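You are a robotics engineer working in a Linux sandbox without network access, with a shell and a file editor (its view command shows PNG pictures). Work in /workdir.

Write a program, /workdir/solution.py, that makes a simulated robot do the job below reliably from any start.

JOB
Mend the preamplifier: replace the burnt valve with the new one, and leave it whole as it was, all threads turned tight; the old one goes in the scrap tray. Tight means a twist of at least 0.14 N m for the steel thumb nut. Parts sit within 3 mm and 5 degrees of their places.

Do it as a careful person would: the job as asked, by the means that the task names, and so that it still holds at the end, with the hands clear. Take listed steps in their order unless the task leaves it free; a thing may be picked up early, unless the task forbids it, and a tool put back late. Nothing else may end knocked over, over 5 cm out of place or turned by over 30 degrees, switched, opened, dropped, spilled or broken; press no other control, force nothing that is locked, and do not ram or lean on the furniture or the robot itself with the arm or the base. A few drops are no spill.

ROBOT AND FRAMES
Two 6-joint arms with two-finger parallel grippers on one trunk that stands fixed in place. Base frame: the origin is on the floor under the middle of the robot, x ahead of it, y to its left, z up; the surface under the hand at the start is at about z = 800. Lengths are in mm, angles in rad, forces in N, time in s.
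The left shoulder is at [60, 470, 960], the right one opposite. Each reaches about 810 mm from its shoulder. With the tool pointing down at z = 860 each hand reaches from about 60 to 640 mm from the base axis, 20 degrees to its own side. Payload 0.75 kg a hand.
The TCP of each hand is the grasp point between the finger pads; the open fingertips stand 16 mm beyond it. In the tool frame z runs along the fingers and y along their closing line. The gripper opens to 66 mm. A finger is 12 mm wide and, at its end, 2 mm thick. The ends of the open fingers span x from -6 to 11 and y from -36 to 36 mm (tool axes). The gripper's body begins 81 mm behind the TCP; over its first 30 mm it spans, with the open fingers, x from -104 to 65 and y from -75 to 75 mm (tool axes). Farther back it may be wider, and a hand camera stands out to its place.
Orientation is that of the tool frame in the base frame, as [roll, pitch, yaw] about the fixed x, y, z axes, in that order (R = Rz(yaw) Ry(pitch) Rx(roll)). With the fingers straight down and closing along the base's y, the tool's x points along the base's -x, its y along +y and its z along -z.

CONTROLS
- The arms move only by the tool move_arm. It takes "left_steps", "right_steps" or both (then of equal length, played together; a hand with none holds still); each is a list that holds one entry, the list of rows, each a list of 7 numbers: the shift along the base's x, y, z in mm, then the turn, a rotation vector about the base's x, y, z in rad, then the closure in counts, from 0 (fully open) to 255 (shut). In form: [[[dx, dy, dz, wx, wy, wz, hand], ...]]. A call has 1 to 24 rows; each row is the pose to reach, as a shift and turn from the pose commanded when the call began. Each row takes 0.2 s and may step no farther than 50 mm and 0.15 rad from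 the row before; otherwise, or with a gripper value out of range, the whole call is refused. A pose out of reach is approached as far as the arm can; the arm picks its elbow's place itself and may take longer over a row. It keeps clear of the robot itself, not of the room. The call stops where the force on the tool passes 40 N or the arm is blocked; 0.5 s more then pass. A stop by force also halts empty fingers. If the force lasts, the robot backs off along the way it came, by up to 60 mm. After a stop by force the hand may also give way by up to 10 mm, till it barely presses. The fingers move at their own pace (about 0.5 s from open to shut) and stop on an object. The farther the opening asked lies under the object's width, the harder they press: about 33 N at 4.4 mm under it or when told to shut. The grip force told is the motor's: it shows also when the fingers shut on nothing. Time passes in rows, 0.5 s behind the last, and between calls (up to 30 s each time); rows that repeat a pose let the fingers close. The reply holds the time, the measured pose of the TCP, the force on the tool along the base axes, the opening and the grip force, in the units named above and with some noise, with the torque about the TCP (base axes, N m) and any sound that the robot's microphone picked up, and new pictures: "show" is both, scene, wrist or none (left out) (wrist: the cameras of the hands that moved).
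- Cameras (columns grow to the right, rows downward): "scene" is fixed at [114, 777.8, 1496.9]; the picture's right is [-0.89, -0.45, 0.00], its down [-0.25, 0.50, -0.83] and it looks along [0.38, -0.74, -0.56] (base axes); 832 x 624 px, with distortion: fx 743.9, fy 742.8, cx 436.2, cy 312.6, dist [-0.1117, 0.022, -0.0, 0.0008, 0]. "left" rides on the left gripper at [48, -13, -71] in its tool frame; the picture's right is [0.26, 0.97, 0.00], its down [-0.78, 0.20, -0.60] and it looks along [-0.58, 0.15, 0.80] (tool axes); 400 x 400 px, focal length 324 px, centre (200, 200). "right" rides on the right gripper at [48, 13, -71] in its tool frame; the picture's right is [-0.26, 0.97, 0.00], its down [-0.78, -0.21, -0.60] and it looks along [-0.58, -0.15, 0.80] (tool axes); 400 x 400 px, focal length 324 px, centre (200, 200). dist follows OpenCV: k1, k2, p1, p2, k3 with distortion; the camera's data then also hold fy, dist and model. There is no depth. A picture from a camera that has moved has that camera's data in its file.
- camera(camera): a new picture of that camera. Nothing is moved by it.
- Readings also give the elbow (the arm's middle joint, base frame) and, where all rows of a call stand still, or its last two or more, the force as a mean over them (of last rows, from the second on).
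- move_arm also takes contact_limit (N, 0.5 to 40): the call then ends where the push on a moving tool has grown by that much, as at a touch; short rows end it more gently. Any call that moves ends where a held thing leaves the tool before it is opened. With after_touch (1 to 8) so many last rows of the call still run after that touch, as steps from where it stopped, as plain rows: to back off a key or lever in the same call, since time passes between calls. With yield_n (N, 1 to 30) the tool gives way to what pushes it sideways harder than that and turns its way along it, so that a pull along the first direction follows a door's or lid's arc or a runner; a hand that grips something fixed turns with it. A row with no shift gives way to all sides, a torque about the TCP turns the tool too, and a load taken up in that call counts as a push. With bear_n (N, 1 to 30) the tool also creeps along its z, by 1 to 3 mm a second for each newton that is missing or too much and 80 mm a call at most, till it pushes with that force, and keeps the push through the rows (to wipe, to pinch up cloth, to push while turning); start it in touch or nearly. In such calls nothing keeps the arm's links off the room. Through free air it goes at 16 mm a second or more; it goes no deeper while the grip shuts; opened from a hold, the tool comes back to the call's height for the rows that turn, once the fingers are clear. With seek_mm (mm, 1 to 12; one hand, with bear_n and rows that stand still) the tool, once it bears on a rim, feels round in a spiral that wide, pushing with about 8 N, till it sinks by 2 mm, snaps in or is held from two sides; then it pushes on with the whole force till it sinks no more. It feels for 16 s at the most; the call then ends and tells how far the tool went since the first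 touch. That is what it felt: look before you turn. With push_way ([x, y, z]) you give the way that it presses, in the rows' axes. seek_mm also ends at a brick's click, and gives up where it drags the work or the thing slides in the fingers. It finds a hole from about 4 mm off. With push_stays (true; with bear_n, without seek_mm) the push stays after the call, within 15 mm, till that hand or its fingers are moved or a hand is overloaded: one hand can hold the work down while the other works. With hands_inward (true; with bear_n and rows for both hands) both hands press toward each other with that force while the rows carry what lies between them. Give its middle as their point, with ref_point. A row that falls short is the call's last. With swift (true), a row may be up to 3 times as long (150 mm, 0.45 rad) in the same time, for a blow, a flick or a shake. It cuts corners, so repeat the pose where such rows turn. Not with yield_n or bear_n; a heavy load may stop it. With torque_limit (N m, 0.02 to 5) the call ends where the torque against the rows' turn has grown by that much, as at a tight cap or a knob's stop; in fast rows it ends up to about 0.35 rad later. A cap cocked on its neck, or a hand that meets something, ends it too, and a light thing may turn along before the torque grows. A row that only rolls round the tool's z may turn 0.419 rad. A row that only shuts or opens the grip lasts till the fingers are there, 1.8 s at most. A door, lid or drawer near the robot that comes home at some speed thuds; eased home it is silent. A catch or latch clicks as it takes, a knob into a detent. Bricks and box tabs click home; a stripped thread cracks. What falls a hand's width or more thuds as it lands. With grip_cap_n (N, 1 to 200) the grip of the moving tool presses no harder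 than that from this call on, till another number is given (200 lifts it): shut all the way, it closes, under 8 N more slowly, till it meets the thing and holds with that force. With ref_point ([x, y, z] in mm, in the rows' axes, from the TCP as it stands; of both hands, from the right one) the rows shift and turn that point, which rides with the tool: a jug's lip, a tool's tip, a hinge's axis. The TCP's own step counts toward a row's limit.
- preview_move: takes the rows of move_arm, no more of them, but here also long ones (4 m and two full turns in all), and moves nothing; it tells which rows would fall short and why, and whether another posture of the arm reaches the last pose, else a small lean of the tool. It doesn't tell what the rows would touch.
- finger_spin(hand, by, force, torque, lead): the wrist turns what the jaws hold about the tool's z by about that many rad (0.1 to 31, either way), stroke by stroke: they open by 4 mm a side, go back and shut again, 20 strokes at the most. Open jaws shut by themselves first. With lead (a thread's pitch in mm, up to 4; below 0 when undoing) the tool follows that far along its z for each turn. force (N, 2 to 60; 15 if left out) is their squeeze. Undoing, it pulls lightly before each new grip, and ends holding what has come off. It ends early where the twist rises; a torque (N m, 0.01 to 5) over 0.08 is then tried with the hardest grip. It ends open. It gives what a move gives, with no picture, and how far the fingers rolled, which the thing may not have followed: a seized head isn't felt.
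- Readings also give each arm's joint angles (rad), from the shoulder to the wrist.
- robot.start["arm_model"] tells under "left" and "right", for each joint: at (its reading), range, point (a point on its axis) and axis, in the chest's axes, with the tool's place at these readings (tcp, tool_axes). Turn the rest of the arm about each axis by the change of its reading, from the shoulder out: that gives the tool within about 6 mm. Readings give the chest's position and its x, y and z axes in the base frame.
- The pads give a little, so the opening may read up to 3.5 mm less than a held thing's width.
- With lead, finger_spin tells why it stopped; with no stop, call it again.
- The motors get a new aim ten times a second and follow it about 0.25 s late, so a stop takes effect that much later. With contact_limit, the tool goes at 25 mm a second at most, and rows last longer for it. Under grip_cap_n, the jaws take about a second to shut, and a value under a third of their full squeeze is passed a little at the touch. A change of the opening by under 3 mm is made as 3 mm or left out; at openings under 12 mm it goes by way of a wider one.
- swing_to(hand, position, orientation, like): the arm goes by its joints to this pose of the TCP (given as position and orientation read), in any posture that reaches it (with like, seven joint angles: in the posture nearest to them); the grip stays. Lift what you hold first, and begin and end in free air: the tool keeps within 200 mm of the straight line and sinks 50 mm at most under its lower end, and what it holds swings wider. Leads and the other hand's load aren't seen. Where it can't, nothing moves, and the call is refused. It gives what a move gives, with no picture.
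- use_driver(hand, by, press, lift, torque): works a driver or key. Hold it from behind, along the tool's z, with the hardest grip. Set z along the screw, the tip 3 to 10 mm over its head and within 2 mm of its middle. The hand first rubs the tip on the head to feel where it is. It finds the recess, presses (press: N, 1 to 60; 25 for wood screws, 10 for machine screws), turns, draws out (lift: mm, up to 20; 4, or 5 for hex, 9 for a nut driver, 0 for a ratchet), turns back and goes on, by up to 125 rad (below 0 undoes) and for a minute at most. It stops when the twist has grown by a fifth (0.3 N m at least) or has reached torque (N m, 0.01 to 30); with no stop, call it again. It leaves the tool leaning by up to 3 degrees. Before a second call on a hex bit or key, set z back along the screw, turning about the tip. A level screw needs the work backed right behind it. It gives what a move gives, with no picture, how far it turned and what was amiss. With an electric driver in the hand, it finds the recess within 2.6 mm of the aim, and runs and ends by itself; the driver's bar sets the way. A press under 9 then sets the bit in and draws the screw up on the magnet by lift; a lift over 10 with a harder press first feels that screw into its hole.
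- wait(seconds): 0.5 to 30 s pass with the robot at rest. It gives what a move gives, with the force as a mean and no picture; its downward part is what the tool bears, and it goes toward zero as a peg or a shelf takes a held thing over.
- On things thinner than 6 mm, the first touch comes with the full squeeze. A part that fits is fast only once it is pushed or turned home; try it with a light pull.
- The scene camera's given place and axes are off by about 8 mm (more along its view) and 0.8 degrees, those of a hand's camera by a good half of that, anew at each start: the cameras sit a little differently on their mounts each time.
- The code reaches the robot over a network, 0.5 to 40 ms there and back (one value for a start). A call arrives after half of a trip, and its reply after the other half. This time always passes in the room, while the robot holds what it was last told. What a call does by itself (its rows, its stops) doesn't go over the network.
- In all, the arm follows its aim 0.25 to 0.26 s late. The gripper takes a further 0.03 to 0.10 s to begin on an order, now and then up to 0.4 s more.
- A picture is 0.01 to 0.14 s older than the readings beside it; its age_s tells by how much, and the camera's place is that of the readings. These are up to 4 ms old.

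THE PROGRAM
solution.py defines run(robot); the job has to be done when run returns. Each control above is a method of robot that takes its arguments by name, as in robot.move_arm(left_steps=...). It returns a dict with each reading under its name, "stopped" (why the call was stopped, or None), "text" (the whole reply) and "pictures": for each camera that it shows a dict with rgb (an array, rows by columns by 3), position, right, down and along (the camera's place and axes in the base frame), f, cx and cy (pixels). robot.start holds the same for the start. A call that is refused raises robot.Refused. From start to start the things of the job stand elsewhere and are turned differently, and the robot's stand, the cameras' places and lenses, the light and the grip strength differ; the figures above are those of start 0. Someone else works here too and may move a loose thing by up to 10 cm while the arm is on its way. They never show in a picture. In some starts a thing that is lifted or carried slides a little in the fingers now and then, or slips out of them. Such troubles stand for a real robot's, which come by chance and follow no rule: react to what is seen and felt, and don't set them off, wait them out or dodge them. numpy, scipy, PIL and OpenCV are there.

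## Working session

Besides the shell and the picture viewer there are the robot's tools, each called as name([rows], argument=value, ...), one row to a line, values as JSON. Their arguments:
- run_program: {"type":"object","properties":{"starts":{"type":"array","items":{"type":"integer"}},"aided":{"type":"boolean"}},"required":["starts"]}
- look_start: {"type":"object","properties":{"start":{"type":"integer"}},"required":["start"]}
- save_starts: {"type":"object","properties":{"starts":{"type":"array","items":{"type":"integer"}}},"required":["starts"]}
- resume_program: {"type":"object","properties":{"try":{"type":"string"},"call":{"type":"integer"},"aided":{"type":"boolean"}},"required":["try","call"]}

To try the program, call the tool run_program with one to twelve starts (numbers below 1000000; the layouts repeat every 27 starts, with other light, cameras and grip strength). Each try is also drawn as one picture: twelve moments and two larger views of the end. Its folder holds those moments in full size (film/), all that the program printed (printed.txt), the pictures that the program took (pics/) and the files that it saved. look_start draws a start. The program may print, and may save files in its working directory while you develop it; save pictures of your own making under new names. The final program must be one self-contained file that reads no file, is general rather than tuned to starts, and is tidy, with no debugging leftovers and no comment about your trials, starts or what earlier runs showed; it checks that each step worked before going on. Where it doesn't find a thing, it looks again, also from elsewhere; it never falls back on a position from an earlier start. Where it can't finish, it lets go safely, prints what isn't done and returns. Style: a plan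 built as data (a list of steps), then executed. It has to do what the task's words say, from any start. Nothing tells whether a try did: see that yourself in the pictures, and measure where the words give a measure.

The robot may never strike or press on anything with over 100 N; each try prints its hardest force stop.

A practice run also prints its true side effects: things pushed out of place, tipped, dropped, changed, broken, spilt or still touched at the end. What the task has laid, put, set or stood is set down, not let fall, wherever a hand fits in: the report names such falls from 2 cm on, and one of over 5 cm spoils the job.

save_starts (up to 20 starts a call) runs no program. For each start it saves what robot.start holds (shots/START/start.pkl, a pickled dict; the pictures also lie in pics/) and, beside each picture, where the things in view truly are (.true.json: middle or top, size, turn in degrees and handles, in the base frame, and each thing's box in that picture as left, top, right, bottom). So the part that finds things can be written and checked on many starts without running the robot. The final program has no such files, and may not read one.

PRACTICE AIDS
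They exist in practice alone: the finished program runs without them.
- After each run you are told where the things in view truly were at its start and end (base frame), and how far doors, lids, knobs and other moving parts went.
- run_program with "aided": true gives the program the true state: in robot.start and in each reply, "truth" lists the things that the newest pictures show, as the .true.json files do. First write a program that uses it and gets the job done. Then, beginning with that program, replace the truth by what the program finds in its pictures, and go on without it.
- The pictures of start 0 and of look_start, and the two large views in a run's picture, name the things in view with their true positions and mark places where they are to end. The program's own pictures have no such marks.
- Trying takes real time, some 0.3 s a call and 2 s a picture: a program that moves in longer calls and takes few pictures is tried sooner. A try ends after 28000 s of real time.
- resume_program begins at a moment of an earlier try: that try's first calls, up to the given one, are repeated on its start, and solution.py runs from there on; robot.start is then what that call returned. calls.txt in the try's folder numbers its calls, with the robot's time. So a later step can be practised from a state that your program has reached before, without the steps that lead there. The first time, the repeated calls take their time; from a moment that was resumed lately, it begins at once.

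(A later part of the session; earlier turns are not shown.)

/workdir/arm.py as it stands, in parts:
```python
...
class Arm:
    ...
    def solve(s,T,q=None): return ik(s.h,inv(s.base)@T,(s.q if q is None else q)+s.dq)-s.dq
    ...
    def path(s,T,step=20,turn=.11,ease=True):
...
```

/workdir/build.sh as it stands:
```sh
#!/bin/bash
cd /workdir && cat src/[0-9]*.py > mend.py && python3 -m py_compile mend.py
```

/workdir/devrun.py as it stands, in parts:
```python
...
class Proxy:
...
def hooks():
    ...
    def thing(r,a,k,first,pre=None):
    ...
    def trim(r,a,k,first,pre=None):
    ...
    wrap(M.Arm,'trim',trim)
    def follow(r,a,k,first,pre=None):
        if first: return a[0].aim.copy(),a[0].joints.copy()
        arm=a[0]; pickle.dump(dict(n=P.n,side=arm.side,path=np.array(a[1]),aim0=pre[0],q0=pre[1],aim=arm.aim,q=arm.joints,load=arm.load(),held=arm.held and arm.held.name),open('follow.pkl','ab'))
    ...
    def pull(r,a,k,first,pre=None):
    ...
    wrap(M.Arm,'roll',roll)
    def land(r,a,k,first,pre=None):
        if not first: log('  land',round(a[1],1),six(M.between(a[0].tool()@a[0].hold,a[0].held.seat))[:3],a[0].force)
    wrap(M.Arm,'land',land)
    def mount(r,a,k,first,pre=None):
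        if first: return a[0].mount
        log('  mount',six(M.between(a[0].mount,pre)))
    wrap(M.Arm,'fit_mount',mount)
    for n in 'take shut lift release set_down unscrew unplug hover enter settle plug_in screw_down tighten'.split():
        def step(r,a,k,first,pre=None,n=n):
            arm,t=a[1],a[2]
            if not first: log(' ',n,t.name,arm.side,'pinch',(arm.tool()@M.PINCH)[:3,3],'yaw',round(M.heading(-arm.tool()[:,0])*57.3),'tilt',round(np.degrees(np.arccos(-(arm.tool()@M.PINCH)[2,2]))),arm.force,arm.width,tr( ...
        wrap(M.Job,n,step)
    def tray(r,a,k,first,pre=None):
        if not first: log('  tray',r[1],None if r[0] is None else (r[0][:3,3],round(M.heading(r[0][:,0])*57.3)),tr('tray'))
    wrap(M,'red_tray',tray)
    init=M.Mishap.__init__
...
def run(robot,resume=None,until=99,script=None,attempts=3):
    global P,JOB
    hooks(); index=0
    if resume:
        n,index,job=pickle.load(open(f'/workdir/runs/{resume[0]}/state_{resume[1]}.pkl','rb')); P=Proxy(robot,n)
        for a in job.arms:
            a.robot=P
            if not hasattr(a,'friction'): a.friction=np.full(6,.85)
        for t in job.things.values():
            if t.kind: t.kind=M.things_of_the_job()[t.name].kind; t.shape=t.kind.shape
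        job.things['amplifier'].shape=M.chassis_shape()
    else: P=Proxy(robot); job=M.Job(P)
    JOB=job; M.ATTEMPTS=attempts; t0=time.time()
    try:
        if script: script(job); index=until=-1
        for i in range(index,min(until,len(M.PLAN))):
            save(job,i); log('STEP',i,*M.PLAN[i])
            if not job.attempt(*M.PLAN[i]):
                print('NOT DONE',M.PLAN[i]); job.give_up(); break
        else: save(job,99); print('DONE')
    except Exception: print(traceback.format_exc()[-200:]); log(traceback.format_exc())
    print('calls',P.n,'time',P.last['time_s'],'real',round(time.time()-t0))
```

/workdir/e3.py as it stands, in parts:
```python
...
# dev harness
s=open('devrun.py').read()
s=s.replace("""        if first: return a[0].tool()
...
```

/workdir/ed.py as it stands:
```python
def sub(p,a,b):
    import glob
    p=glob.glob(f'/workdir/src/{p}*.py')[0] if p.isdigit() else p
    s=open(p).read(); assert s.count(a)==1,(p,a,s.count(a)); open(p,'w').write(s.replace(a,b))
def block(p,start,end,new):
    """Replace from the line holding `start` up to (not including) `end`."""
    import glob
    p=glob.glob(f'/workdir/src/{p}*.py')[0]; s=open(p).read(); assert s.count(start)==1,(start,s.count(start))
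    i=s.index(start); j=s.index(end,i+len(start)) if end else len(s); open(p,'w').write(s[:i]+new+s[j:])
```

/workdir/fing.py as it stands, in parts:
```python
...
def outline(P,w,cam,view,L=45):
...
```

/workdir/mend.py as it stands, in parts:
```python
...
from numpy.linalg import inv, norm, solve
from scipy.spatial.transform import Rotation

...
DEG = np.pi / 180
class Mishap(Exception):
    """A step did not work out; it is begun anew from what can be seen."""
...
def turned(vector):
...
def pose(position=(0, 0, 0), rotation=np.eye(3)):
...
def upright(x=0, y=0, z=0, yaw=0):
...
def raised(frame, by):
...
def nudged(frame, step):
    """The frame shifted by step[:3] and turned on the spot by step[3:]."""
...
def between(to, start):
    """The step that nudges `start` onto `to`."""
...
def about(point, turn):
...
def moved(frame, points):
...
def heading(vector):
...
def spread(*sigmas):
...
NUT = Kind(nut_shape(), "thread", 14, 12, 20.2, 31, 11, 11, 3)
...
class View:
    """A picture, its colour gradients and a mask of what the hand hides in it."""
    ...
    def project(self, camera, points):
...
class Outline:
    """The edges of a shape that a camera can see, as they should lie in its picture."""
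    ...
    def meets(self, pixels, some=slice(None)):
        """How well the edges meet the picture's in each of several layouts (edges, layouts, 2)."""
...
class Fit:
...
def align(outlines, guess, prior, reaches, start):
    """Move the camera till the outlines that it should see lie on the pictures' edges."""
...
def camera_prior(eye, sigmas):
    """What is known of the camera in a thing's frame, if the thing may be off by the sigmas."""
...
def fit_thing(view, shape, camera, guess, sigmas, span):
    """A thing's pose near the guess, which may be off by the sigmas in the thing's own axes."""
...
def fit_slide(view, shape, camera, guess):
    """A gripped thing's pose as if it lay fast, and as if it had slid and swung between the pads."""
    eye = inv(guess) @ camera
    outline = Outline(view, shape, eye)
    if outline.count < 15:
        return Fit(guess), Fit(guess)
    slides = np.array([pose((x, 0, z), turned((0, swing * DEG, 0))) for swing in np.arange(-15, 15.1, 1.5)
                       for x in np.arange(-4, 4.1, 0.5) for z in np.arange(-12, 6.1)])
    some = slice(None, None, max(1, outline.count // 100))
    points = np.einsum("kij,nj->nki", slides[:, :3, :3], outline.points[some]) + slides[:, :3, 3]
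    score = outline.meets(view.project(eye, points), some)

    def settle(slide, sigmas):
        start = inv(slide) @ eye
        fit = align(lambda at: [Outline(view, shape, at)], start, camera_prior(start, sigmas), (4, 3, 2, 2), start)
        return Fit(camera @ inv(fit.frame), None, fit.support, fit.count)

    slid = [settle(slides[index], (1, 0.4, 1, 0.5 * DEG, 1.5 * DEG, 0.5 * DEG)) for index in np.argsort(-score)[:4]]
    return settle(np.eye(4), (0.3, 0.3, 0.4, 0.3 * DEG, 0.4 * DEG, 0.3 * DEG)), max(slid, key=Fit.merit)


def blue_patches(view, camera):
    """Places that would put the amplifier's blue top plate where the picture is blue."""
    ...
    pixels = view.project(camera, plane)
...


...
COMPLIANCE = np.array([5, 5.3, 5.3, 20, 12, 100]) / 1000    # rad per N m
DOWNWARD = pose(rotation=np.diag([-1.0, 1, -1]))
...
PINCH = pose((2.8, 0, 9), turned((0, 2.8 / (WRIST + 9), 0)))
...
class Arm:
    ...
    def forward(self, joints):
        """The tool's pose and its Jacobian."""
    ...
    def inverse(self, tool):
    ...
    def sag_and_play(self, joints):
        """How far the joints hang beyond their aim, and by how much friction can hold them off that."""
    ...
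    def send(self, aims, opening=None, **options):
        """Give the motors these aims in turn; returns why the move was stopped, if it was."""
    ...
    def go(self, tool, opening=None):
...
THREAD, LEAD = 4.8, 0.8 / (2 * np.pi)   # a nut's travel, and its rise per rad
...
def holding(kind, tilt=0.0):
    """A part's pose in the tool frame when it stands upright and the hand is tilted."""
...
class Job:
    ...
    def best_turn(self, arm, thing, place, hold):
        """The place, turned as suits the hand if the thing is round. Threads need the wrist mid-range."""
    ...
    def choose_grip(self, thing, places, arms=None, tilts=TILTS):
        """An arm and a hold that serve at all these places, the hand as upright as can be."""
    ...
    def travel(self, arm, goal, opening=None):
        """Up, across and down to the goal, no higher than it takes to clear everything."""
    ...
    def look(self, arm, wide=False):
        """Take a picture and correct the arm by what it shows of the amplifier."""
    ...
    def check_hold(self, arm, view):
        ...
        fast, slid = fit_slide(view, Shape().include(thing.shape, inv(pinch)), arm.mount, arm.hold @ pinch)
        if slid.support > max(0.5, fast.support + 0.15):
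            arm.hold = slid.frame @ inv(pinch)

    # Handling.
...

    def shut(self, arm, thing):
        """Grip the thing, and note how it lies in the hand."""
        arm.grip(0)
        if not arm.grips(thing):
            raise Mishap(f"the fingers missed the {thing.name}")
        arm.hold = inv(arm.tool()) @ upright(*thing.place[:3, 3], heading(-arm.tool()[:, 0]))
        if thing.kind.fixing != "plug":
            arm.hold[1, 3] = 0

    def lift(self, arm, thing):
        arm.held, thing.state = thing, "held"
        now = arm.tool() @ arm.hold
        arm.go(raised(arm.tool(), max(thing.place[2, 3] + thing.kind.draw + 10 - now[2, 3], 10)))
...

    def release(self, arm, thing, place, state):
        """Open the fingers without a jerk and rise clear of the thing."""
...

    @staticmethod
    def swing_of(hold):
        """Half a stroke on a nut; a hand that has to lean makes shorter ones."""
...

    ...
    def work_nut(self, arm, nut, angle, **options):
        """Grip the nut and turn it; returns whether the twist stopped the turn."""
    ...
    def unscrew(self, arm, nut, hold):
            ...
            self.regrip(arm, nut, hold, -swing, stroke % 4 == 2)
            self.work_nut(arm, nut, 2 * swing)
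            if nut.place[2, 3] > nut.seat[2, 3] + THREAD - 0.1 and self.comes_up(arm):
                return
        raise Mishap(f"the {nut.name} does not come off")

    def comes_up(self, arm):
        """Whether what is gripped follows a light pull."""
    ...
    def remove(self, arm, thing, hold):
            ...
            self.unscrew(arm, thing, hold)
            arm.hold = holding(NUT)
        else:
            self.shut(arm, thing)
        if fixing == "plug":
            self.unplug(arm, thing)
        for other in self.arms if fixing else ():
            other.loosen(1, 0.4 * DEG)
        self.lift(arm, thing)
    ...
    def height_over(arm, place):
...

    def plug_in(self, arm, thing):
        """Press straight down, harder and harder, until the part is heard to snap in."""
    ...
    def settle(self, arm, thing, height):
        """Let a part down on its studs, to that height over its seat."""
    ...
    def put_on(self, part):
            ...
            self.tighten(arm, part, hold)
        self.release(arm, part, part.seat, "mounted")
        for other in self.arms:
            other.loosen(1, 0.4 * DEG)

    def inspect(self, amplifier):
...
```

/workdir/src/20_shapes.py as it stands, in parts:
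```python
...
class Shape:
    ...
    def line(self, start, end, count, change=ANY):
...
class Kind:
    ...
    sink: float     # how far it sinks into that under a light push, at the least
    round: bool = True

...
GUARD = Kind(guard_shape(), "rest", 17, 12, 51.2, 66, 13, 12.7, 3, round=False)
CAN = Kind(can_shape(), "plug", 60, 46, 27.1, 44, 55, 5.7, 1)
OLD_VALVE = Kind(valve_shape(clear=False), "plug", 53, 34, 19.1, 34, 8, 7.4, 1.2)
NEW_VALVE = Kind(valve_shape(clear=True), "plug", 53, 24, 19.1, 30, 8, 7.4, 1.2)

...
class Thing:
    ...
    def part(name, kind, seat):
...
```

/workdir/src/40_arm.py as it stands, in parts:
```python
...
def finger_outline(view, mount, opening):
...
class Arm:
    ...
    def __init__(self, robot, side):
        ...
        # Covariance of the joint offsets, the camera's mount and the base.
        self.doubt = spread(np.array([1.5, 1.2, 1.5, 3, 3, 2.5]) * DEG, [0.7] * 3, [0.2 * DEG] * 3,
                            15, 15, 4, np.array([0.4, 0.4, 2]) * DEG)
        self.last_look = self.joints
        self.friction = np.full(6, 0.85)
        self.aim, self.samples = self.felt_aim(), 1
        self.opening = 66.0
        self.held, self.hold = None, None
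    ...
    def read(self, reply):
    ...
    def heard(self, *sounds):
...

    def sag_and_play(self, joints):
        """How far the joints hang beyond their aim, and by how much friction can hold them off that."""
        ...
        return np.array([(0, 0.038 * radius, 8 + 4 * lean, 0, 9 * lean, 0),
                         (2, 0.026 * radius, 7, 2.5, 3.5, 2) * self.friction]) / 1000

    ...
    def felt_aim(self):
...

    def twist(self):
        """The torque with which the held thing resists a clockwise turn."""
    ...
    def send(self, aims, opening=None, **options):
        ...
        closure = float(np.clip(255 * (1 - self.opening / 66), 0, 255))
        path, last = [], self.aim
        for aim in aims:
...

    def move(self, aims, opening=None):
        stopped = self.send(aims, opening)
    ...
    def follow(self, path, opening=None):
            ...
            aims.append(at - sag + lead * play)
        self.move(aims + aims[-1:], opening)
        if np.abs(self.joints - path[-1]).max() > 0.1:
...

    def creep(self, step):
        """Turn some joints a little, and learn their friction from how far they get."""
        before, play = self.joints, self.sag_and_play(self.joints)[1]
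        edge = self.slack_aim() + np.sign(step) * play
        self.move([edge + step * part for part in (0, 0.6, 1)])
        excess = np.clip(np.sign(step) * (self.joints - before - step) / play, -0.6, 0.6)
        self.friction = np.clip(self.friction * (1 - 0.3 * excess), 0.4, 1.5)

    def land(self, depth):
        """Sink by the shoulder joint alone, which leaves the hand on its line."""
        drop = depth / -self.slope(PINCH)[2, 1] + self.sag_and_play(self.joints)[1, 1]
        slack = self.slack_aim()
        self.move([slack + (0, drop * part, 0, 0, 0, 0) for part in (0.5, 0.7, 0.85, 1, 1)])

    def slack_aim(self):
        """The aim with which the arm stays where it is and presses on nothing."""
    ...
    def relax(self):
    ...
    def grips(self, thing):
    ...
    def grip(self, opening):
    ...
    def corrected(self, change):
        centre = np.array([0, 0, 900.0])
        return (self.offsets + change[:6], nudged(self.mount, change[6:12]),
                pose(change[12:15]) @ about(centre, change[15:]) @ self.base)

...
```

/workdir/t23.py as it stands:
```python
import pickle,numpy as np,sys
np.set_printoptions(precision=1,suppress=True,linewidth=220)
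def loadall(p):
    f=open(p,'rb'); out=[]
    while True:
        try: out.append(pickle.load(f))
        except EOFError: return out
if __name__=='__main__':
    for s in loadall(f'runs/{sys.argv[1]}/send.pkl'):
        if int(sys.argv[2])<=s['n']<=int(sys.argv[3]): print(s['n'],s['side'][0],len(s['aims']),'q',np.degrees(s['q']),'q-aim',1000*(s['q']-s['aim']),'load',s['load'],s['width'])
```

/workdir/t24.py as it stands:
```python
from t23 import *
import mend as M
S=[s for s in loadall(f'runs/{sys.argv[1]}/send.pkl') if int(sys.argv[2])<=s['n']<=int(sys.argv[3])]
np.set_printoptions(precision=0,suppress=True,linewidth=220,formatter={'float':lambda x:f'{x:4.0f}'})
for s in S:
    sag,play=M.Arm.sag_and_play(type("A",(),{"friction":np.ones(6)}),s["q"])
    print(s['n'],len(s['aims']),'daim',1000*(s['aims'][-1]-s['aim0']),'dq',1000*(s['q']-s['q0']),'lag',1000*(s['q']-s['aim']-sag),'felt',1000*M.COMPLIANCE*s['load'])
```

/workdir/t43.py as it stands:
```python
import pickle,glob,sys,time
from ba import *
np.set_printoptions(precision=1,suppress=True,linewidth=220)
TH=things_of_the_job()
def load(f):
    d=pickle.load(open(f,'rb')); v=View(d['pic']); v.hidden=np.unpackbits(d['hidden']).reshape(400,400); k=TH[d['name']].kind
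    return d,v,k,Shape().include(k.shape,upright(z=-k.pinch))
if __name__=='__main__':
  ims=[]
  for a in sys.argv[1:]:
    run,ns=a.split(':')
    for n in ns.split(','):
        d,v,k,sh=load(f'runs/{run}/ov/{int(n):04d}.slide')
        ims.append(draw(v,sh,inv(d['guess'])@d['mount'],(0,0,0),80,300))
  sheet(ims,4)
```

```bash
cd /workdir; cat > t44.py <<'E'
from t43 import *
import pickle
for run in sys.argv[1:]:
  st=pickle.load(open(f'runs/{run}/state_1.pkl','rb'))[2]
  for f in sorted(glob.glob(f'runs/{run}/ov/*.slide')):
    d,v,k,sh=load(f); m=d['mount']; v0=View(d['pic'])
    ff=align(lambda at:[finger_outline(v0,at,d['width'])],m,inv(spread([1.5]*3,[.001]*3)),(5,4,3,2,2),m)
    fit=fit_thing(v,sh,m,d['guess'],(.7,.8,.8,1*DEG,1*DEG,(.1 if k.round else .5)*DEG),6)
    foot=upright(z=-k.pinch)
    print(run[4:],d['n'],d['name'][:9].ljust(9),'L' if m[1,3]<0 else 'R','fing',round(ff.support,2),between(ff.frame,m)[:3],'dmount',between(m,st.arms[int(m[1,3]>0)].mount)[:3],'fit',round(fit.support,2),between(inv(d['guess'])@fit.frame,np.eye(4))*[1,1,1,57.3,57.3,57.3],'y',fit.frame[1,3].round(1))
E
python3 t44.py 029_start0 029_start6 029_start24 029_start19 | awk 'NR<60'
```

```text
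start0 101 left nut  L fing 0.85 [0.3 0.7 0.3] dmount [-0.2 -0.2  0. ] fit 0.34 [-0.4 -0.4 -0.4 -0.   0.1 -0. ] y -0.4
start0 227 right nut L fing 0.82 [ 0.5  0.9 -0. ] dmount [-0.2 -0.3  0.2] fit 0.4 [-0.3 -0.3 -0.3 -0.   0.  -0. ] y -0.3
start0 252 guard     L fing 0.7 [ 0.5  0.9 -0.4] dmount [-0.2 -0.3  0.3] fit 0.68 [ 0.7 -0.1  0.5  0.5 -0.1 -0. ] y -0.0
start0 279 can       L fing 0.72 [ 0.6  0.9 -0.5] dmount [-0.2 -0.3  0.3] fit 0.34 [-0.5 -0.6 -0.4 -0.6  0.3 -0. ] y -0.2
start0 305 burnt val L fing 0.71 [0.4 0.9 0.1] dmount [-0.2 -0.3  0.3] fit 0.55 [-0.  -0.5 -0.1  0.   0.  -0. ] y -0.6
start0 353 new valve L fing 0.54 [0.3 0.9 0.3] dmount [-0.2 -0.3  0.2] fit 0.25 [-0.  -0.4 -0.3 -0.1 -0.1  0. ] y -0.1
start0 355 new valve L fing 0.64 [ 0.5  0.9 -0.2] dmount [-0.2 -0.3  0.2] fit 0.21 [ 0.3 -0.1  0.5 -0.1  0.2  0. ] y 0.2
start0 389 can       L fing 0.69 [ 0.6  0.7 -0.4] dmount [-0.2 -0.2  0.2] fit 0.68 [-0.1 -0.1  0.2 -0.1 -0.   0. ] y -0.2
start0 391 can       L fing 0.66 [ 0.6  0.7 -0.4] dmount [-0.2 -0.2  0.2] fit 0.75 [-0.  -0.1 -0.   0.  -0.   0. ] y -0.4
start0 434 guard     L fing 0.66 [0.3 0.9 0.3] dmount [-0.2 -0.3  0.2] fit 0.89 [-0.5 -0.8 -0.   0.2 -0.  -0. ] y -0.8
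start0 436 guard     L fing 0.66 [0.3 0.9 0.3] dmount [-0.2 -0.3  0.2] fit 0.88 [-0.4 -0.8 -0.1  0.2 -0.1 -0. ] y -0.8
start0 461 left nut  L fing 0.71 [ 0.6  0.8 -0.3] dmount [-0.2 -0.3  0.2] fit 0.96 [ 0.5 -0.9  0.1 -0.1  0.1 -0. ] y -1.0
start0 463 left nut  L fing 0.66 [0.4 0.9 0.1] dmount [-0.2 -0.3  0.2] fit 0.64 [-0.  -0.2  0.   0.  -0.   0. ] y -0.4
start0 478 left nut  L fing 0.71 [ 0.6  0.8 -0.3] dmount [-0.2 -0.3  0.2] fit 0.62 [-0.  -0.1 -0.  -0.   0.  -0. ] y -0.4
start0 480 left nut  L fing 0.25 [-0.2 -0.1  0. ] dmount [-0.2 -0.3  0.2] fit 0.62 [-0.  -0.1 -0.  -0.  -0.  -0. ] y -0.4
start0 573 left nut  L fing 0.87 [0.4 0.9 0.2] dmount [-0.2 -0.3  0.2] fit 0.61 [ 0.  -0.1  0.   0.  -0.   0. ] y -0.3
start6 96 left nut  L fing 0.79 [-0.1 -0.9 -0.6] dmount [0.1 0.2 0. ] fit 0.73 [-0.3  0.5 -0.1  0.  -0.   0. ] y 0.5
start6 202 right nut R fing 0.67 [ 0.  -0.2 -0.1] dmount [ 0.1  0.3 -0. ] fit 0.73 [-0.1  0.4 -0.1 -0.   0.  -0. ] y 0.4
start6 225 guard     L fing 0.78 [-0.5 -0.9  0. ] dmount [0.1 0.3 0. ] fit 0.91 [ 0.9  0.8  0.6 -0.2 -0.3  0.3] y 0.8
start6 253 can       L fing 0.71 [-0.2 -1.  -0.5] dmount [0.1 0.3 0. ] fit 0.6 [ 0.3  0.6  0.3  0.1 -0.2 -0. ] y 0.6
start6 280 burnt val L fing 0.39 [0.5 0.3 0.1] dmount [0.1 0.4 0. ] fit 0.16 [-0.   0.1 -0.   0.  -0.  -0. ] y -0.3
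start6 333 new valve R fing 0.67 [-0.4 -0.3  0.4] dmount [ 0.2  0.3 -0.1] fit 0.42 [-0.2 -0.  -0.3 -0.   0.   0. ] y 0.3
start6 335 new valve R fing 0.72 [-0.3 -0.3  0.3] dmount [ 0.2  0.3 -0.1] fit 0.42 [-0.3 -0.1 -0.3 -0.1 -0.   0. ] y 0.3
start6 365 can       L fing 0.71 [-0.2 -1.2 -0.5] dmount [ 0.1  0.5 -0. ] fit 0.77 [ 0.4  0.7  0.5 -0.4  0.1 -0. ] y 1.0
start6 367 can       L fing 0.62 [-0.2 -1.2 -0.5] dmount [ 0.1  0.5 -0. ] fit 0.55 [ 0.1  0.   0.1  0.   0.1 -0. ] y 0.5
start6 400 guard     L fing 0.66 [-0.5 -1.1  0.2] dmount [ 0.1  0.5 -0. ] fit 0.98 [ 0.8  1.   0.3  0.1 -0.3 -0.1] y 1.0
start6 402 guard     L fing 0.65 [-0.5 -1.1  0.1] dmount [ 0.1  0.5 -0. ] fit 0.69 [ 0.1  0.4  0.2  0.2  0.3 -0.2] y 0.5
start6 442 left nut  L fing 0.39 [0.3 0.3 0.3] dmount [ 0.1  0.4 -0. ] fit 0.9 [ 0.6  0.7  0.5 -0.  -0.  -0. ] y 0.7
start6 444 left nut  L fing 0.36 [0.4 0.3 0.1] dmount [ 0.1  0.4 -0. ] fit 0.6 [ 0.   0.2  0.  -0.  -0.   0. ] y 0.3
start6 553 left nut  L fing 0.41 [0.3 0.3 0.4] dmount [ 0.1  0.4 -0.1] fit 0.57 [-0.1  0.2 -0.1  0.  -0.  -0. ] y 0.4
start6 555 left nut  L fing 0.36 [0.4 0.3 0.2] dmount [ 0.1  0.4 -0.1] fit 0.56 [-0.1  0.1 -0.   0.1 -0.   0. ] y 0.3
start6 695 left nut  L fing 0.4 [0.4 0.3 0.2] dmount [ 0.1  0.4 -0.1] fit 0.53 [-0.1  0.2 -0.1  0.   0.1 -0. ] y 0.3
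start24 101 left nut  L fing 0.85 [-1.1  0.2  0.2] dmount [ 0.2  0.  -0. ] fit 0.05 [-0.  -0.1 -0.   0.   0.   0. ] y -0.1
start24 206 right nut L fing 0.86 [-1.3  0.1  0.4] dmount [ 0.4  0.2 -0.1] fit 0.06 [-0.  0. -0.  0.  0.  0.] y 0.0
start24 229 guard     L fing 0.7 [-1.4  0.1  0.2] dmount [ 0.4  0.2 -0.2] fit 0.8 [-0.8 -0.1 -0.3  0.3 -0.3  0. ] y -0.1
start24 254 can       L fing 0.73 [-1.5  0.1  0.6] dmount [ 0.4  0.2 -0.2] fit 0.2 [-0.2  0.7  0.   0.5  0.2 -0. ] y -0.1
start24 279 burnt val L fing 0.77 [-1.3 -0.   0.4] dmount [ 0.4  0.2 -0.2] fit 0.52 [-0.2  0.1 -0.3  0.   0.1 -0. ] y 0.2
start24 339 new valve L fing 0.72 [-1.2  0.  -0.1] dmount [ 0.4  0.2 -0.2] fit 0.17 [-0.2  0.  -0.3 -0.  -0.1 -0. ] y -1.1
start24 341 new valve L fing 0.64 [-1.1  0.  -0.4] dmount [ 0.4  0.2 -0.2] fit 0.49 [-0.3  0.6 -0.1  0.1  0.1  0. ] y -0.5
start24 369 can       L fing 0.68 [-1.5  0.   0.6] dmount [ 0.4  0.3 -0.2] fit 0.71 [ 0.3 -0.2  0.2 -0.5 -0.1 -0. ] y -0.2
start24 371 can       L fing 0.67 [-1.5  0.   0.6] dmount [ 0.4  0.3 -0.2] fit 0.71 [-0.2 -0.   0.1 -0.3  0.2  0. ] y -0.1
start19 96 left nut  L fing 0.85 [ 0.9 -0.4  0. ] dmount [-0.2 -0.1  0. ] fit 0.75 [ 0.4  0.3  0.4  0.  -0.  -0. ] y 0.3
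```

```bash
cd /workdir; cat > t45.py <<'E'
from t23 import loadall
from mend import *
import pickle,sys
np.set_printoptions(precision=1,suppress=True,linewidth=220)
def test(run,side,qd=(.02,.05),qb=1.5,q0=.1,R=(1,3,3,2,3,3),pb=3,show=False):
    arm=pickle.load(open(f'runs/{run}/state_0.pkl','rb'))[2].arms[side=='right']
    S=[s for s in loadall(f'runs/{run}/send.pkl') if s['side']==side]
    aim=S[0]['aim0'].copy(); b=np.zeros(6); P=spread([3]*3,[.01]*3,[pb/1000]*6); out=[]
    for s in S:
        felt=s['q']-arm.sag_and_play(s['q'])[0]-COMPLIANCE*s['load']
        if s['stop']:
            aim=felt; P[:6]=0; P[:,:6]=0; P[:6,:6]=spread([3]*3,[.01]*3); continue
        d=between(arm.forward(s['aims'][-1])[0],arm.forward(s['aim0'])[0])
        new=arm.inverse(nudged(arm.forward(aim-b)[0],d))+b
        trav=np.abs(new-aim)[:5].sum(); aim=new
        tool,J=arm.forward(aim-b); T=np.eye(6); T[3:,3:]=tool[:3,:3]
        H=np.c_[solve(J,T),np.eye(6)]
        P=P+spread([qd[0]]*3,[qd[1]/1000]*3,[0]*6)+spread([0]*6,[qb/1000]*6)*trav+spread([0]*6,[q0/1000]*6)
        e=felt-aim; N=np.diag((np.array(R)/1000)**2+(.25*COMPLIANCE*s['load'])**2)
        K=P@H.T@inv(H@P@H.T+N); x=K@e; P=P-K@H@P
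        aim=aim+H@x; b=b+x[6:]
        kind=1 if abs(s['aims'][-1][5]-s['aim0'][5])>1 and trav<.2 else 2 if trav>.2 else 0
        out.append(np.r_[kind,1000*e,1000*(felt-s['aims'][-1]),1000*b,s['n']])
    return np.array(out)
rms=lambda a:np.sqrt((a**2).mean(0))
if __name__=='__main__':
  for run,side in (('029_start0','left'),('029_start6','left'),('029_start6','right'),('029_start24','left'),('029_start19','left')):
    o=test(run,side)
    for k in range(3): print(run,side,['small','roll','big'][k],(o[:,0]==k).sum(),'KF',rms(o[o[:,0]==k,1:7]),'old',rms(o[o[:,0]==k,7:13]))
    print('   bias',o[:,13:19].mean(0),o[:,13:19].std(0))
E
python3 t45.py
```

```text
029_start0 left small 352 KF [2.1 5.2 7.  3.  5.1 4.1] old [2.2 5.3 7.9 3.3 6.  4.4]
029_start0 left roll 63 KF [2.3 6.1 7.1 2.6 5.5 7.2] old [ 2.3  5.4 13.1  4.  10.   8.3]
029_start0 left big 55 KF [3.6 5.1 7.2 3.5 5.5 6.7] old [3.1 5.6 7.2 4.3 6.1 7.2]
   bias [-0.1 -1.9  0.6 -0.2 -1.6 -2.7] [1.4 1.7 2.9 1.3 1.7 1.8]
029_start6 left small 396 KF [2.4 4.9 6.4 2.6 4.8 3.7] old [2.5 5.  6.4 2.6 4.8 3.8]
029_start6 left roll 26 KF [2.7 4.8 5.8 2.9 4.  7.5] old [2.5 3.5 9.8 3.3 7.1 7.5]
029_start6 left big 45 KF [3.6 4.7 6.1 2.4 4.4 5.3] old [3.3 5.2 5.4 2.8 4.3 5.3]
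   bias [-0.3 -2.  -1.6  1.3  3.6 -0.8] [1.6 1.3 3.3 1.1 2.5 1.7]
029_start6 right small 105 KF [2.5 4.7 7.6 3.1 7.2 4.1] old [2.4 5.2 9.  3.2 7.9 3.8]
029_start6 right roll 27 KF [2.6 6.2 5.8 2.9 4.6 7. ] old [ 2.7  6.5 17.9  3.2 14.2  6.7]
029_start6 right big 23 KF [4.5 3.6 8.1 3.7 6.3 6. ] old [ 3.7  5.6 11.5  4.   8.4  7.2]
   bias [-1.8 -2.4 -0.3 -0.3 -0.8 -0.8] [2.1 1.9 2.9 1.  2.6 1.6]
029_start24 left small 205 KF [2.2 5.5 8.6 2.6 6.  3.7] old [2.2 5.7 9.3 2.9 6.5 3.7]
029_start24 left roll 53 KF [1.8 4.4 6.2 2.5 4.4 6.2] old [ 1.7  5.4 12.7  2.9 10.3  6.5]
029_start24 left big 39 KF [ 3.6  5.2 10.3  2.8  6.7  3.9] old [ 3.4  5.9 10.9  3.6  7.4  5. ]
   bias [-0.9 -2.2  0.8 -0.1 -1.3  2.7] [1.8 2.6 2.3 0.9 3.4 2. ]
029_start19 left small 91 KF [2.3 3.3 4.7 2.8 4.5 4.6] old [2.8 3.7 5.9 3.7 5.5 5.7]
029_start19 left roll 50 KF [3.5 4.8 4.8 3.5 4.3 9. ] old [3.5 3.5 9.3 3.6 7.3 8.7]
029_start19 left big 13 KF [2.9 3.1 3.7 4.2 3.8 5.7] old [3.4 3.6 3.7 4.9 3.4 8.1]
   bias [ 2.9 -0.3 -0.1  0.5 -0.8 -0.8] [1.6 1.1 1.5 0.9 1.2 1.5]
```

```bash
cd /workdir; cat > e4.py <<'E'
from ed import *
# --- mount errors turn about the pads
sub('40','''        return (self.offsets + change[:6], nudged(self.mount, change[6:12]),
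''','''        return (self.offsets + change[:6], pose(change[6:9]) @ about(PINCH[:3, 3], change[9:12]) @ self.mount,
''')
sub('40','''[0.7] * 3, [0.2 * DEG] * 3,''','''[0.12] * 3, [0.35 * DEG] * 3,''')
# --- aim filter, two-way friction
sub('40','''        self.friction = np.full(6, 0.85)
        self.aim, self.samples = self.felt_aim(), 1
''','''        self.friction = np.full((2, 6), 0.85)   # of each joint, forwards and backwards
        self.extra_sag, self.aim_doubt = np.zeros(6), spread([0] * 6, [0.003] * 6)
        self.forget_aim()
''')
sub('40','''    def sag_and_play(self, joints):''','''    @staticmethod
    def sag_and_play(joints):''')
sub('40','''3.5, 2) * self.friction])''','''3.5, 2)])''')
sub('40','''    def twist(self):''','''    def forget_aim(self):
        """Start anew from what is felt, as a stop changes the commanded pose."""
        self.aim = self.felt_aim()
        self.aim_doubt = spread([3] * 3, [0.01] * 3, np.sqrt(np.diag(self.aim_doubt))[6:])

    def learn_aim(self, travelled):
        """Correct the commanded pose and the joints' sag by the motors' torque (a Kalman update)."""
        tool, slope = self.forward(self.aim - self.extra_sag)
        by_pose = solve(slope, block_diag(np.eye(3), tool[:3, :3]))
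        effect = np.hstack([by_pose, np.eye(6)])
        doubt = self.aim_doubt + spread([0.02] * 3, [5e-5] * 3, [0.0015 * np.sqrt(travelled + 0.005)] * 6)
        noise = (by_pose @ spread([0.4] * 3, [0.002] * 3) @ by_pose.T
                 + spread(0.002 + 0.25 * np.abs(COMPLIANCE * self.load())))
        gain = doubt @ effect.T @ inv(effect @ doubt @ effect.T + noise)
        change = gain @ (self.felt_aim() - self.aim)
        self.aim, self.extra_sag = self.aim + effect @ change, self.extra_sag + change[6:]
        self.aim_doubt = doubt - gain @ effect @ doubt

    def twist(self):''')
sub('10','from scipy.spatial','from scipy.linalg import block_diag\nfrom scipy.spatial')
block('40','        path, last = [], self.aim','    def move(','''        path, last, origin = [], self.aim, self.aim
        for aim in aims:
            step = between(self.forward(aim)[0], self.forward(last)[0])
            count = int(max(norm(step[:3]) / 45, norm(step[3:]) / (0.4 if options.get("swift") else 0.14))) + 1
            path += list(np.linspace(last, aim, count + 1)[1:])
            last = aim
        for first in range(0, len(path), 24):
            start, *poses = (self.forward(aim - self.extra_sag)[0] for aim in [self.aim, *path[first:first + 24]])
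            rows = [[*map(float, between(tool, start)), closure] for tool in poses]
            try:
                self.read(self.robot.move_arm(**{f"{self.side}_steps": [rows]}, **options))
            except self.robot.Refused as refusal:
                raise Mishap(str(refusal)) from refusal
            self.aim = path[first + len(rows) - 1]
            stopped = self.reply["stopped"] or "out of reach" in self.reply["text"] and "out of reach"
            if stopped:
                self.forget_aim()
                return stopped
        self.learn_aim(np.abs(self.aim - origin)[:5].sum())
        return None

''')
block('40','    def follow(','        self.move(aims + aims[-1:]','''    def edge(self, joints, ways):
        """The aim at which joints that stand there are about to turn these ways."""
        sag, play = self.sag_and_play(joints)
        return joints - sag + ways * play * np.where(ways > 0, *self.friction)

    def follow(self, path, opening=None):
        """Go through these joint angles, aiming ahead by what sag and friction take away."""
        ways = np.clip((self.aim - self.slack_aim()) / self.sag_and_play(self.joints)[1], -1, 1)
        at, aims = self.joints, []
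        for joints in path:
            going = np.abs(joints - at) > 4e-4
            ways, at = np.where(going, np.sign(joints - at), ways), np.where(going, joints, at)
            aims.append(self.edge(at, ways))
''')
block('40','    def creep','    def slack_aim','''    def creep(self, step):
        """Turn some joints a little, and learn their friction from how far they get."""
        before, ways = self.joints, np.sign(step)
        self.move([self.edge(before, ways) + step * part for part in (0, 0.6, 1)])
        gone, asked = ways * (self.joints - before), np.abs(step)
        excess = np.where(gone < 0.25 * asked, -0.6, np.clip((gone - asked) / self.sag_and_play(before)[1], -0.6, 0.6))
        self.friction = np.clip(self.friction * (1 - 0.3 * excess * [ways > 0, ways < 0]), 0.4, 2)

    def land(self, depth):
        """Sink by the shoulder joint alone, which leaves the hand on its line."""
        shoulder = np.eye(6)[1]
        edge, drop = self.edge(self.joints, shoulder), shoulder * depth / -self.slope(PINCH)[2, 1]
        self.move([edge + drop * part for part in (0, 0.4, 0.7, 1, 1)])

''')
# --- in-hand fit
block('30','    slides = np.array','def blue_patches','''    def settle(slides, sigmas):
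        some = slice(None, None, max(1, outline.count // 100))
        points = np.einsum("kij,nj->nki", slides[:, :3, :3], outline.points[some]) + slides[:, :3, 3]
        fits = []
        for index in np.argsort(-outline.meets(view.project(eye, points), some))[:3]:
            fits.append(align(lambda at: [Outline(view, shape, at)], eye, camera_prior(eye, sigmas),
                              (3, 3, 2, 2), inv(slides[index]) @ eye))
        fit = max(fits, key=Fit.merit)
        return Fit(camera @ inv(fit.frame), None, fit.support, fit.count)

    near = np.arange(-1, 1.1, 0.25)
    fast = np.array([pose((x, y, 0)) for x, y in product(near, near)])
    slid = np.array([pose((x, y, z), turned((0, swing * DEG, 0))) for x, y, z, swing in product(
        np.arange(-3, 3.1, 0.5), (-0.4, 0, 0.4), np.arange(-10, 6.1), np.arange(-12, 12.1, 1.5))])
    return (settle(fast, (0.5, 0.5, 0.6, 0.7 * DEG, 0.7 * DEG, 0.4 * DEG)),
            settle(slid, (1.5, 0.5, 4, 0.7 * DEG, 4 * DEG, 0.4 * DEG)))


''')
sub('30','''        return Fit(guess), Fit(guess)
''','''        return Fit(guess), Fit(guess)

''')
sub('50','''        if slid.support > max(0.5, fast.support + 0.15):
            arm.hold = slid.frame @ inv(pinch)
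''','''        fit = slid if slid.support > fast.support + 0.2 else fast
        if fit.support > 0.5:
            arm.hold = fit.frame @ inv(pinch)
''')
block('50','    def shut(','    def lift(','''    def shut(self, arm, thing):
        """Grip the thing, and note how it lies in the hand."""
        arm.grip(0)
        if not arm.grips(thing):
            raise Mishap(f"the fingers missed the {thing.name}")
        arm.hold = inv(arm.tool()) @ upright(*thing.place[:3, 3], heading(-arm.tool()[:, 0]))
        if thing.kind.fixing != "plug":     # the pads centre a flat part and set it square
            x, _, z = moved(arm.hold, (0, 0, thing.kind.pinch))
            swing = turned((0, -np.arctan2(arm.hold[0, 2], -arm.hold[2, 2]), 0))
            arm.hold = pose((x, 0, z), swing) @ DOWNWARD @ upright(z=-thing.kind.pinch)

''')
sub('50','''            self.work_nut(arm, nut, 2 * swing)
            if nut.place[2, 3] > nut.seat[2, 3] + THREAD - 0.1 and self.comes_up(arm):
                return
''','''            self.work_nut(arm, nut, 2 * swing)
            if nut.place[2, 3] > nut.seat[2, 3] + THREAD - 0.1:
                self.shut(arm, nut)
                if self.comes_up(arm):
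                    return
''')
sub('50','''            arm.hold = holding(NUT)
''','')
block('50','    def plug_in','    def settle','''    def push_home(self, arm, forces, travel):
        """Push straight down, harder and harder; True once a snap is heard."""
        slack, height = arm.slack_aim(), arm.tool()[2, 3]
        for force in forces:
            if arm.heard("snap") or arm.tool()[2, 3] < height - travel:
                break
            arm.pull(slack, -force)
        return arm.heard("snap")

    def press_on_top(self, thing):
        """Press a part home with the fingertips; they bear more that way than the pads' friction does."""
        arm, hold = self.choose_grip(thing, [thing.place])
        place = self.best_turn(arm, thing, thing.place, hold)
        touch = raised(place, thing.kind.crown - thing.kind.pinch + 7) @ inv(hold)
        self.travel(arm, raised(touch, 25), 0.63 * thing.kind.width)
        self.look(arm)
        arm.go(raised(touch, 8))
        arm.trim(touch, above=4)
        arm.land(arm.tool()[2, 3] - touch[2, 3] + 2)
        snapped = self.push_home(arm, range(10, 40, 3), 10)
        arm.relax()
        arm.go(raised(touch, 30))
        return snapped

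''')
sub('50','''            if fixing == "plug":
                self.plug_in(arm, part)
            else:
''','''            if fixing == "plug":
                snapped = self.push_home(arm, range(10, 24, 2), self.height_over(arm, part.seat) + 2)
            else:
''')
sub('50','''        self.release(arm, part, part.seat, "mounted")
''','''        self.release(arm, part, part.seat, "mounted")
        if fixing == "plug" and not snapped and not self.press_on_top(part):
            raise Mishap(f"the {part.name} does not snap in")
''')
sub('20','''    round: bool = True''','''    crown: float = 0    # height of the top on which fingertips can press
    round: bool = True''')
sub('20','55, 5.7, 1)','55, 7.2, 3, 60)'); sub('20','30, 8, 7.4, 1.2)','30, 8, 7.4, 1.2, 51)')
s=open('devrun.py').read()
s=s.replace("settle plug_in screw_down","settle screw_down").replace("            if not hasattr(a,'friction'): a.friction=np.full(6,.85)\n","")
open('devrun.py','w').write(s)
E
python3 e4.py; ./build.sh; sed -i 's/M.Arm.sag_and_play(type("A",(),{"friction":np.ones(6)}),s\["q"\])/M.Arm.sag_and_play(s["q"])/' t24.py; grep -h -B1 "snap\|pop" runs/029_start6/trace.txt | cut -c1-120
```

```text
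 248   414   shut can left pinch [ -0.2   0.4 905.5] yaw -60 tilt 0 [ 5.1 -6.2  1.8] 27.1 
 249   415    ! heard: pop
--
 276   451   pull 16 [  0.5  -1.  898.5] [ -1.1   1.  -17.6] 18.9 lifting 17.3
 277   452    ! heard: pop
--
 348   548   pull -16 [  0.3  -0.6 887.2] [ 8.6 12.5 18.7] 18.9 lifting -14.0
 349   548    ! heard: snap
--
 380   594   land 5.7 [ 1.7 -0.9  3. ] [-9.8 11.7  4.3]
 381   595    ! heard: snap
```

run_program(starts=[19,6,24,13], aided=true)

```text
start 19: the program ran to its end; ended at 778 s after 544 calls; force stops 0; side effects: none; picture: runs/030_start19/film.png
truly, at the start (base frame, mm): valve guard middle [390.0, 165.0, 933.0], turned -90.0 degrees; tall valve middle [390.0, 215.0, 898.0], turned -90.0 degrees; tall valve middle [390.0, 115.0, 898.0], turned -90.0 degrees; new valve middle [310.0, -45.0, 846.0], turned 90.0 degrees; screening can middle [390.0, 165.0, 891.0], turned -90.0 degrees; steel thumb nut middle [390.0, 255.0, 949.0], turned -90.0 degrees; steel thumb nut middle [390.0, 75.0, 949.0], turned -90.0 degrees; burnt valve middle [390.0, 165.0, 889.0], turned -90.0 degrees; scrap tray top [440.0, -55.0, 819.0], turned 90.0 degrees; preamplifier chassis middle [414.0, 165.0, 884.0], turned -90.0 degrees; repair board middle [380.0, 195.0, 813.0], turned -90.0 degrees; scrap tray middle [440.0, -55.0, 828.0], turned 90.0 degrees; preamplifier leaflet middle [630.0, 330.0, 933.0], turned -90.0 degrees
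truly, at the end (base frame, mm): valve guard middle [408.0, 418.0, 823.0], turned -92.0 degrees; tall valve middle [388.0, 216.0, 898.0], turned -91.0 degrees; tall valve middle [387.0, 116.0, 898.0], turned -91.0 degrees; new valve middle [281.0, 179.0, 841.0], turned 108.0 degrees; screening can middle [290.0, 478.0, 845.0], turned -32.0 degrees; steel thumb nut middle [289.0, 355.0, 822.0], turned -23.0 degrees; steel thumb nut middle [288.0, 421.0, 822.0], turned -16.0 degrees; burnt valve middle [437.0, -61.0, 829.0], turned -32.0 degrees; scrap tray top [440.0, -55.0, 819.0], turned 90.0 degrees; map sheet middle [350.0, -530.0, 800.0], its own corners [[455.0, -381.0, 800.0], [245.0, -381.0, 800.0], [245.0, -678.0, 800.0], [455.0, -678.0, 800.0]], 100% lying open; preamplifier chassis middle [412.0, 166.0, 884.0], turned -91.0 degrees; repair board middle [380.0, 195.0, 813.0], turned -90.0 degrees; preamplifier leaflet middle [630.0, 330.0, 933.0], turned -90.0 degrees; box tag middle [600.0, -410.0, 800.0], turned -86.0 degrees; box tag middle [600.0, -485.0, 800.0], turned -95.0 degrees; magnifying glass middle [585.0, -615.0, 809.0], turned 177.0 degrees
put_on new valve: the new valve does not go onto its seat
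put_on new valve: the new valve does not go onto its seat
NOT DONE ('put_on', 'new valve')
calls 544 time 778.1 real 1157

start 6: the program ran to its end; ended at 610 s after 383 calls; force stops 0; side effects: none; picture: runs/030_start6/film.png
truly, at the start (base frame, mm): valve guard middle [390.0, 65.0, 933.0], turned -90.0 degrees; tall valve middle [390.0, 115.0, 898.0], turned -90.0 degrees; tall valve middle [390.0, 15.0, 898.0], turned -90.0 degrees; new valve middle [310.0, -145.0, 846.0], turned 90.0 degrees; screening can middle [390.0, 65.0, 891.0], turned -90.0 degrees; steel thumb nut middle [390.0, 155.0, 949.0], turned -90.0 degrees; steel thumb nut middle [390.0, -25.0, 949.0], turned -90.0 degrees; burnt valve middle [390.0, 65.0, 889.0], turned -90.0 degrees; scrap tray top [405.0, -128.0, 819.0], turned -164.0 degrees; preamplifier chassis middle [414.0, 65.0, 884.0], turned -90.0 degrees; repair board middle [380.0, 95.0, 813.0], turned -90.0 degrees; scrap tray middle [405.0, -128.0, 828.0], turned -164.0 degrees; preamplifier leaflet middle [647.0, 217.0, 933.0], turned -93.0 degrees
truly, at the end (base frame, mm): valve guard middle [387.0, 69.0, 933.0], turned -88.0 degrees; tall valve middle [386.0, 118.0, 898.0], turned -88.0 degrees; tall valve middle [389.0, 18.0, 898.0], turned -88.0 degrees; new valve middle [388.0, 68.0, 889.0], turned 106.0 degrees; screening can middle [388.0, 68.0, 891.0], turned -89.0 degrees; steel thumb nut middle [258.0, 337.0, 822.0], turned -54.0 degrees; steel thumb nut middle [282.0, 74.0, 822.0], turned 24.0 degrees; map sheet middle [350.0, -630.0, 800.0], its own corners [[455.0, -481.0, 800.0], [245.0, -481.0, 800.0], [245.0, -778.0, 800.0], [455.0, -778.0, 800.0]], 100% lying open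; loan card middle [580.0, 500.0, 801.0], turned -180.0 degrees
put_on left nut: the left nut is not where it was
put_on left nut: the left nut is nowhere to be seen
NOT DONE ('put_on', 'left nut')
calls 383 time 609.8 real 708

start 24: the program ran to its end; ended at 587 s after 377 calls; force stops 0; side effects: screening can is still touched; picture: runs/030_start24/film.png
truly, at the start (base frame, mm): valve guard middle [490.0, 215.0, 933.0], turned -90.0 degrees; tall valve middle [490.0, 265.0, 898.0], turned -90.0 degrees; tall valve middle [490.0, 165.0, 898.0], turned -90.0 degrees; new valve middle [410.0, 5.0, 846.0], turned 90.0 degrees; screening can middle [490.0, 215.0, 891.0], turned -90.0 degrees; steel thumb nut middle [490.0, 305.0, 949.0], turned -90.0 degrees; steel thumb nut middle [490.0, 125.0, 949.0], turned -90.0 degrees; scrap tray top [404.0, -85.0, 819.0], turned -28.0 degrees; preamplifier chassis middle [514.0, 215.0, 884.0], turned -90.0 degrees; repair board middle [480.0, 245.0, 813.0], turned -90.0 degrees; map sheet middle [450.0, -480.0, 800.0], its own corners [[555.0, -331.0, 800.0], [345.0, -331.0, 800.0], [345.0, -628.0, 800.0], [555.0, -628.0, 800.0]], 100% lying open; scrap tray middle [404.0, -85.0, 828.0], turned -28.0 degrees
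truly, at the end (base frame, mm): valve guard middle [512.0, 463.0, 823.0], turned -91.0 degrees; tall valve middle [489.0, 266.0, 898.0], turned -91.0 degrees; tall valve middle [487.0, 166.0, 898.0], turned -91.0 degrees; new valve middle [488.0, 216.0, 889.0], turned 91.0 degrees; screening can middle [488.0, 216.0, 892.0], turned -91.0 degrees; steel thumb nut middle [391.0, 404.0, 822.0], turned 37.0 degrees; steel thumb nut middle [390.0, 463.0, 822.0], turned 23.0 degrees; burnt valve middle [407.0, -84.0, 829.0], turned -48.0 degrees; scrap tray top [404.0, -85.0, 819.0], turned -28.0 degrees; preamplifier chassis middle [512.0, 215.0, 884.0], turned -91.0 degrees; repair board middle [480.0, 245.0, 813.0], turned -90.0 degrees; preamplifier leaflet middle [743.0, 382.0, 933.0], turned -88.0 degrees; scrap tray middle [404.0, -85.0, 828.0], turned -28.0 degrees; map sheet middle [450.0, -480.0, 800.0], its own corners [[555.0, -331.0, 800.0], [345.0, -331.0, 800.0], [345.0, -628.0, 800.0], [555.0, -628.0, 800.0]], 100% lying open
()@a[0].hold,a[0].held.seat))[:3],a[0].force)
                                                                                 ^^^^^^^^^^^^^^
AttributeError: 'NoneType' object has no attribute 'seat'

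calls 377 time 586.6 real 721

start 13: the program ran to its end; ended at 1001 s after 715 calls; force stops 0; side effects: none; picture: runs/030_start13/film.png
truly, at the start (base frame, mm): valve guard middle [490.0, 165.0, 933.0], turned -90.0 degrees; tall valve middle [490.0, 215.0, 898.0], turned -90.0 degrees; tall valve middle [490.0, 115.0, 898.0], turned -90.0 degrees; new valve middle [410.0, -45.0, 846.0], turned 90.0 degrees; screening can middle [490.0, 165.0, 891.0], turned -90.0 degrees; steel thumb nut middle [490.0, 255.0, 949.0], turned -90.0 degrees; steel thumb nut middle [490.0, 75.0, 949.0], turned -90.0 degrees; scrap tray top [504.0, -68.0, 819.0], turned 81.0 degrees; preamplifier chassis middle [514.0, 165.0, 884.0], turned -90.0 degrees; repair board middle [480.0, 195.0, 813.0], turned -90.0 degrees; scrap tray middle [504.0, -68.0, 828.0], turned 81.0 degrees; preamplifier leaflet middle [739.0, 309.0, 933.0], turned -90.0 degrees
truly, at the end (base frame, mm): valve guard middle [485.0, 166.0, 933.0], turned -91.0 degrees; tall valve middle [486.0, 215.0, 898.0], turned -91.0 degrees; tall valve middle [485.0, 115.0, 898.0], turned -91.0 degrees; new valve middle [485.0, 165.0, 889.0], turned 63.0 degrees; screening can middle [485.0, 165.0, 891.0], turned -92.0 degrees; steel thumb nut middle [375.0, 257.0, 822.0], turned 40.0 degrees; steel thumb nut middle [387.0, 415.0, 822.0], turned 42.0 degrees; map sheet middle [450.0, -530.0, 800.0], its own corners [[555.0, -381.0, 800.0], [345.0, -381.0, 800.0], [345.0, -678.0, 800.0], [555.0, -678.0, 800.0]], 100% lying open; repair board middle [480.0, 195.0, 813.0], turned -90.0 degrees
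take_off right nut: the fingers do not get round the right nut
put_on new valve: the new valve does not go onto its seat
put_on guard: the guard catches on the way down
put_on left nut: the left nut is not where it was
put_on left nut: the left nut is nowhere to be seen
NOT DONE ('put_on', 'left nut')
calls 715 time 1001.3 real 1401
```

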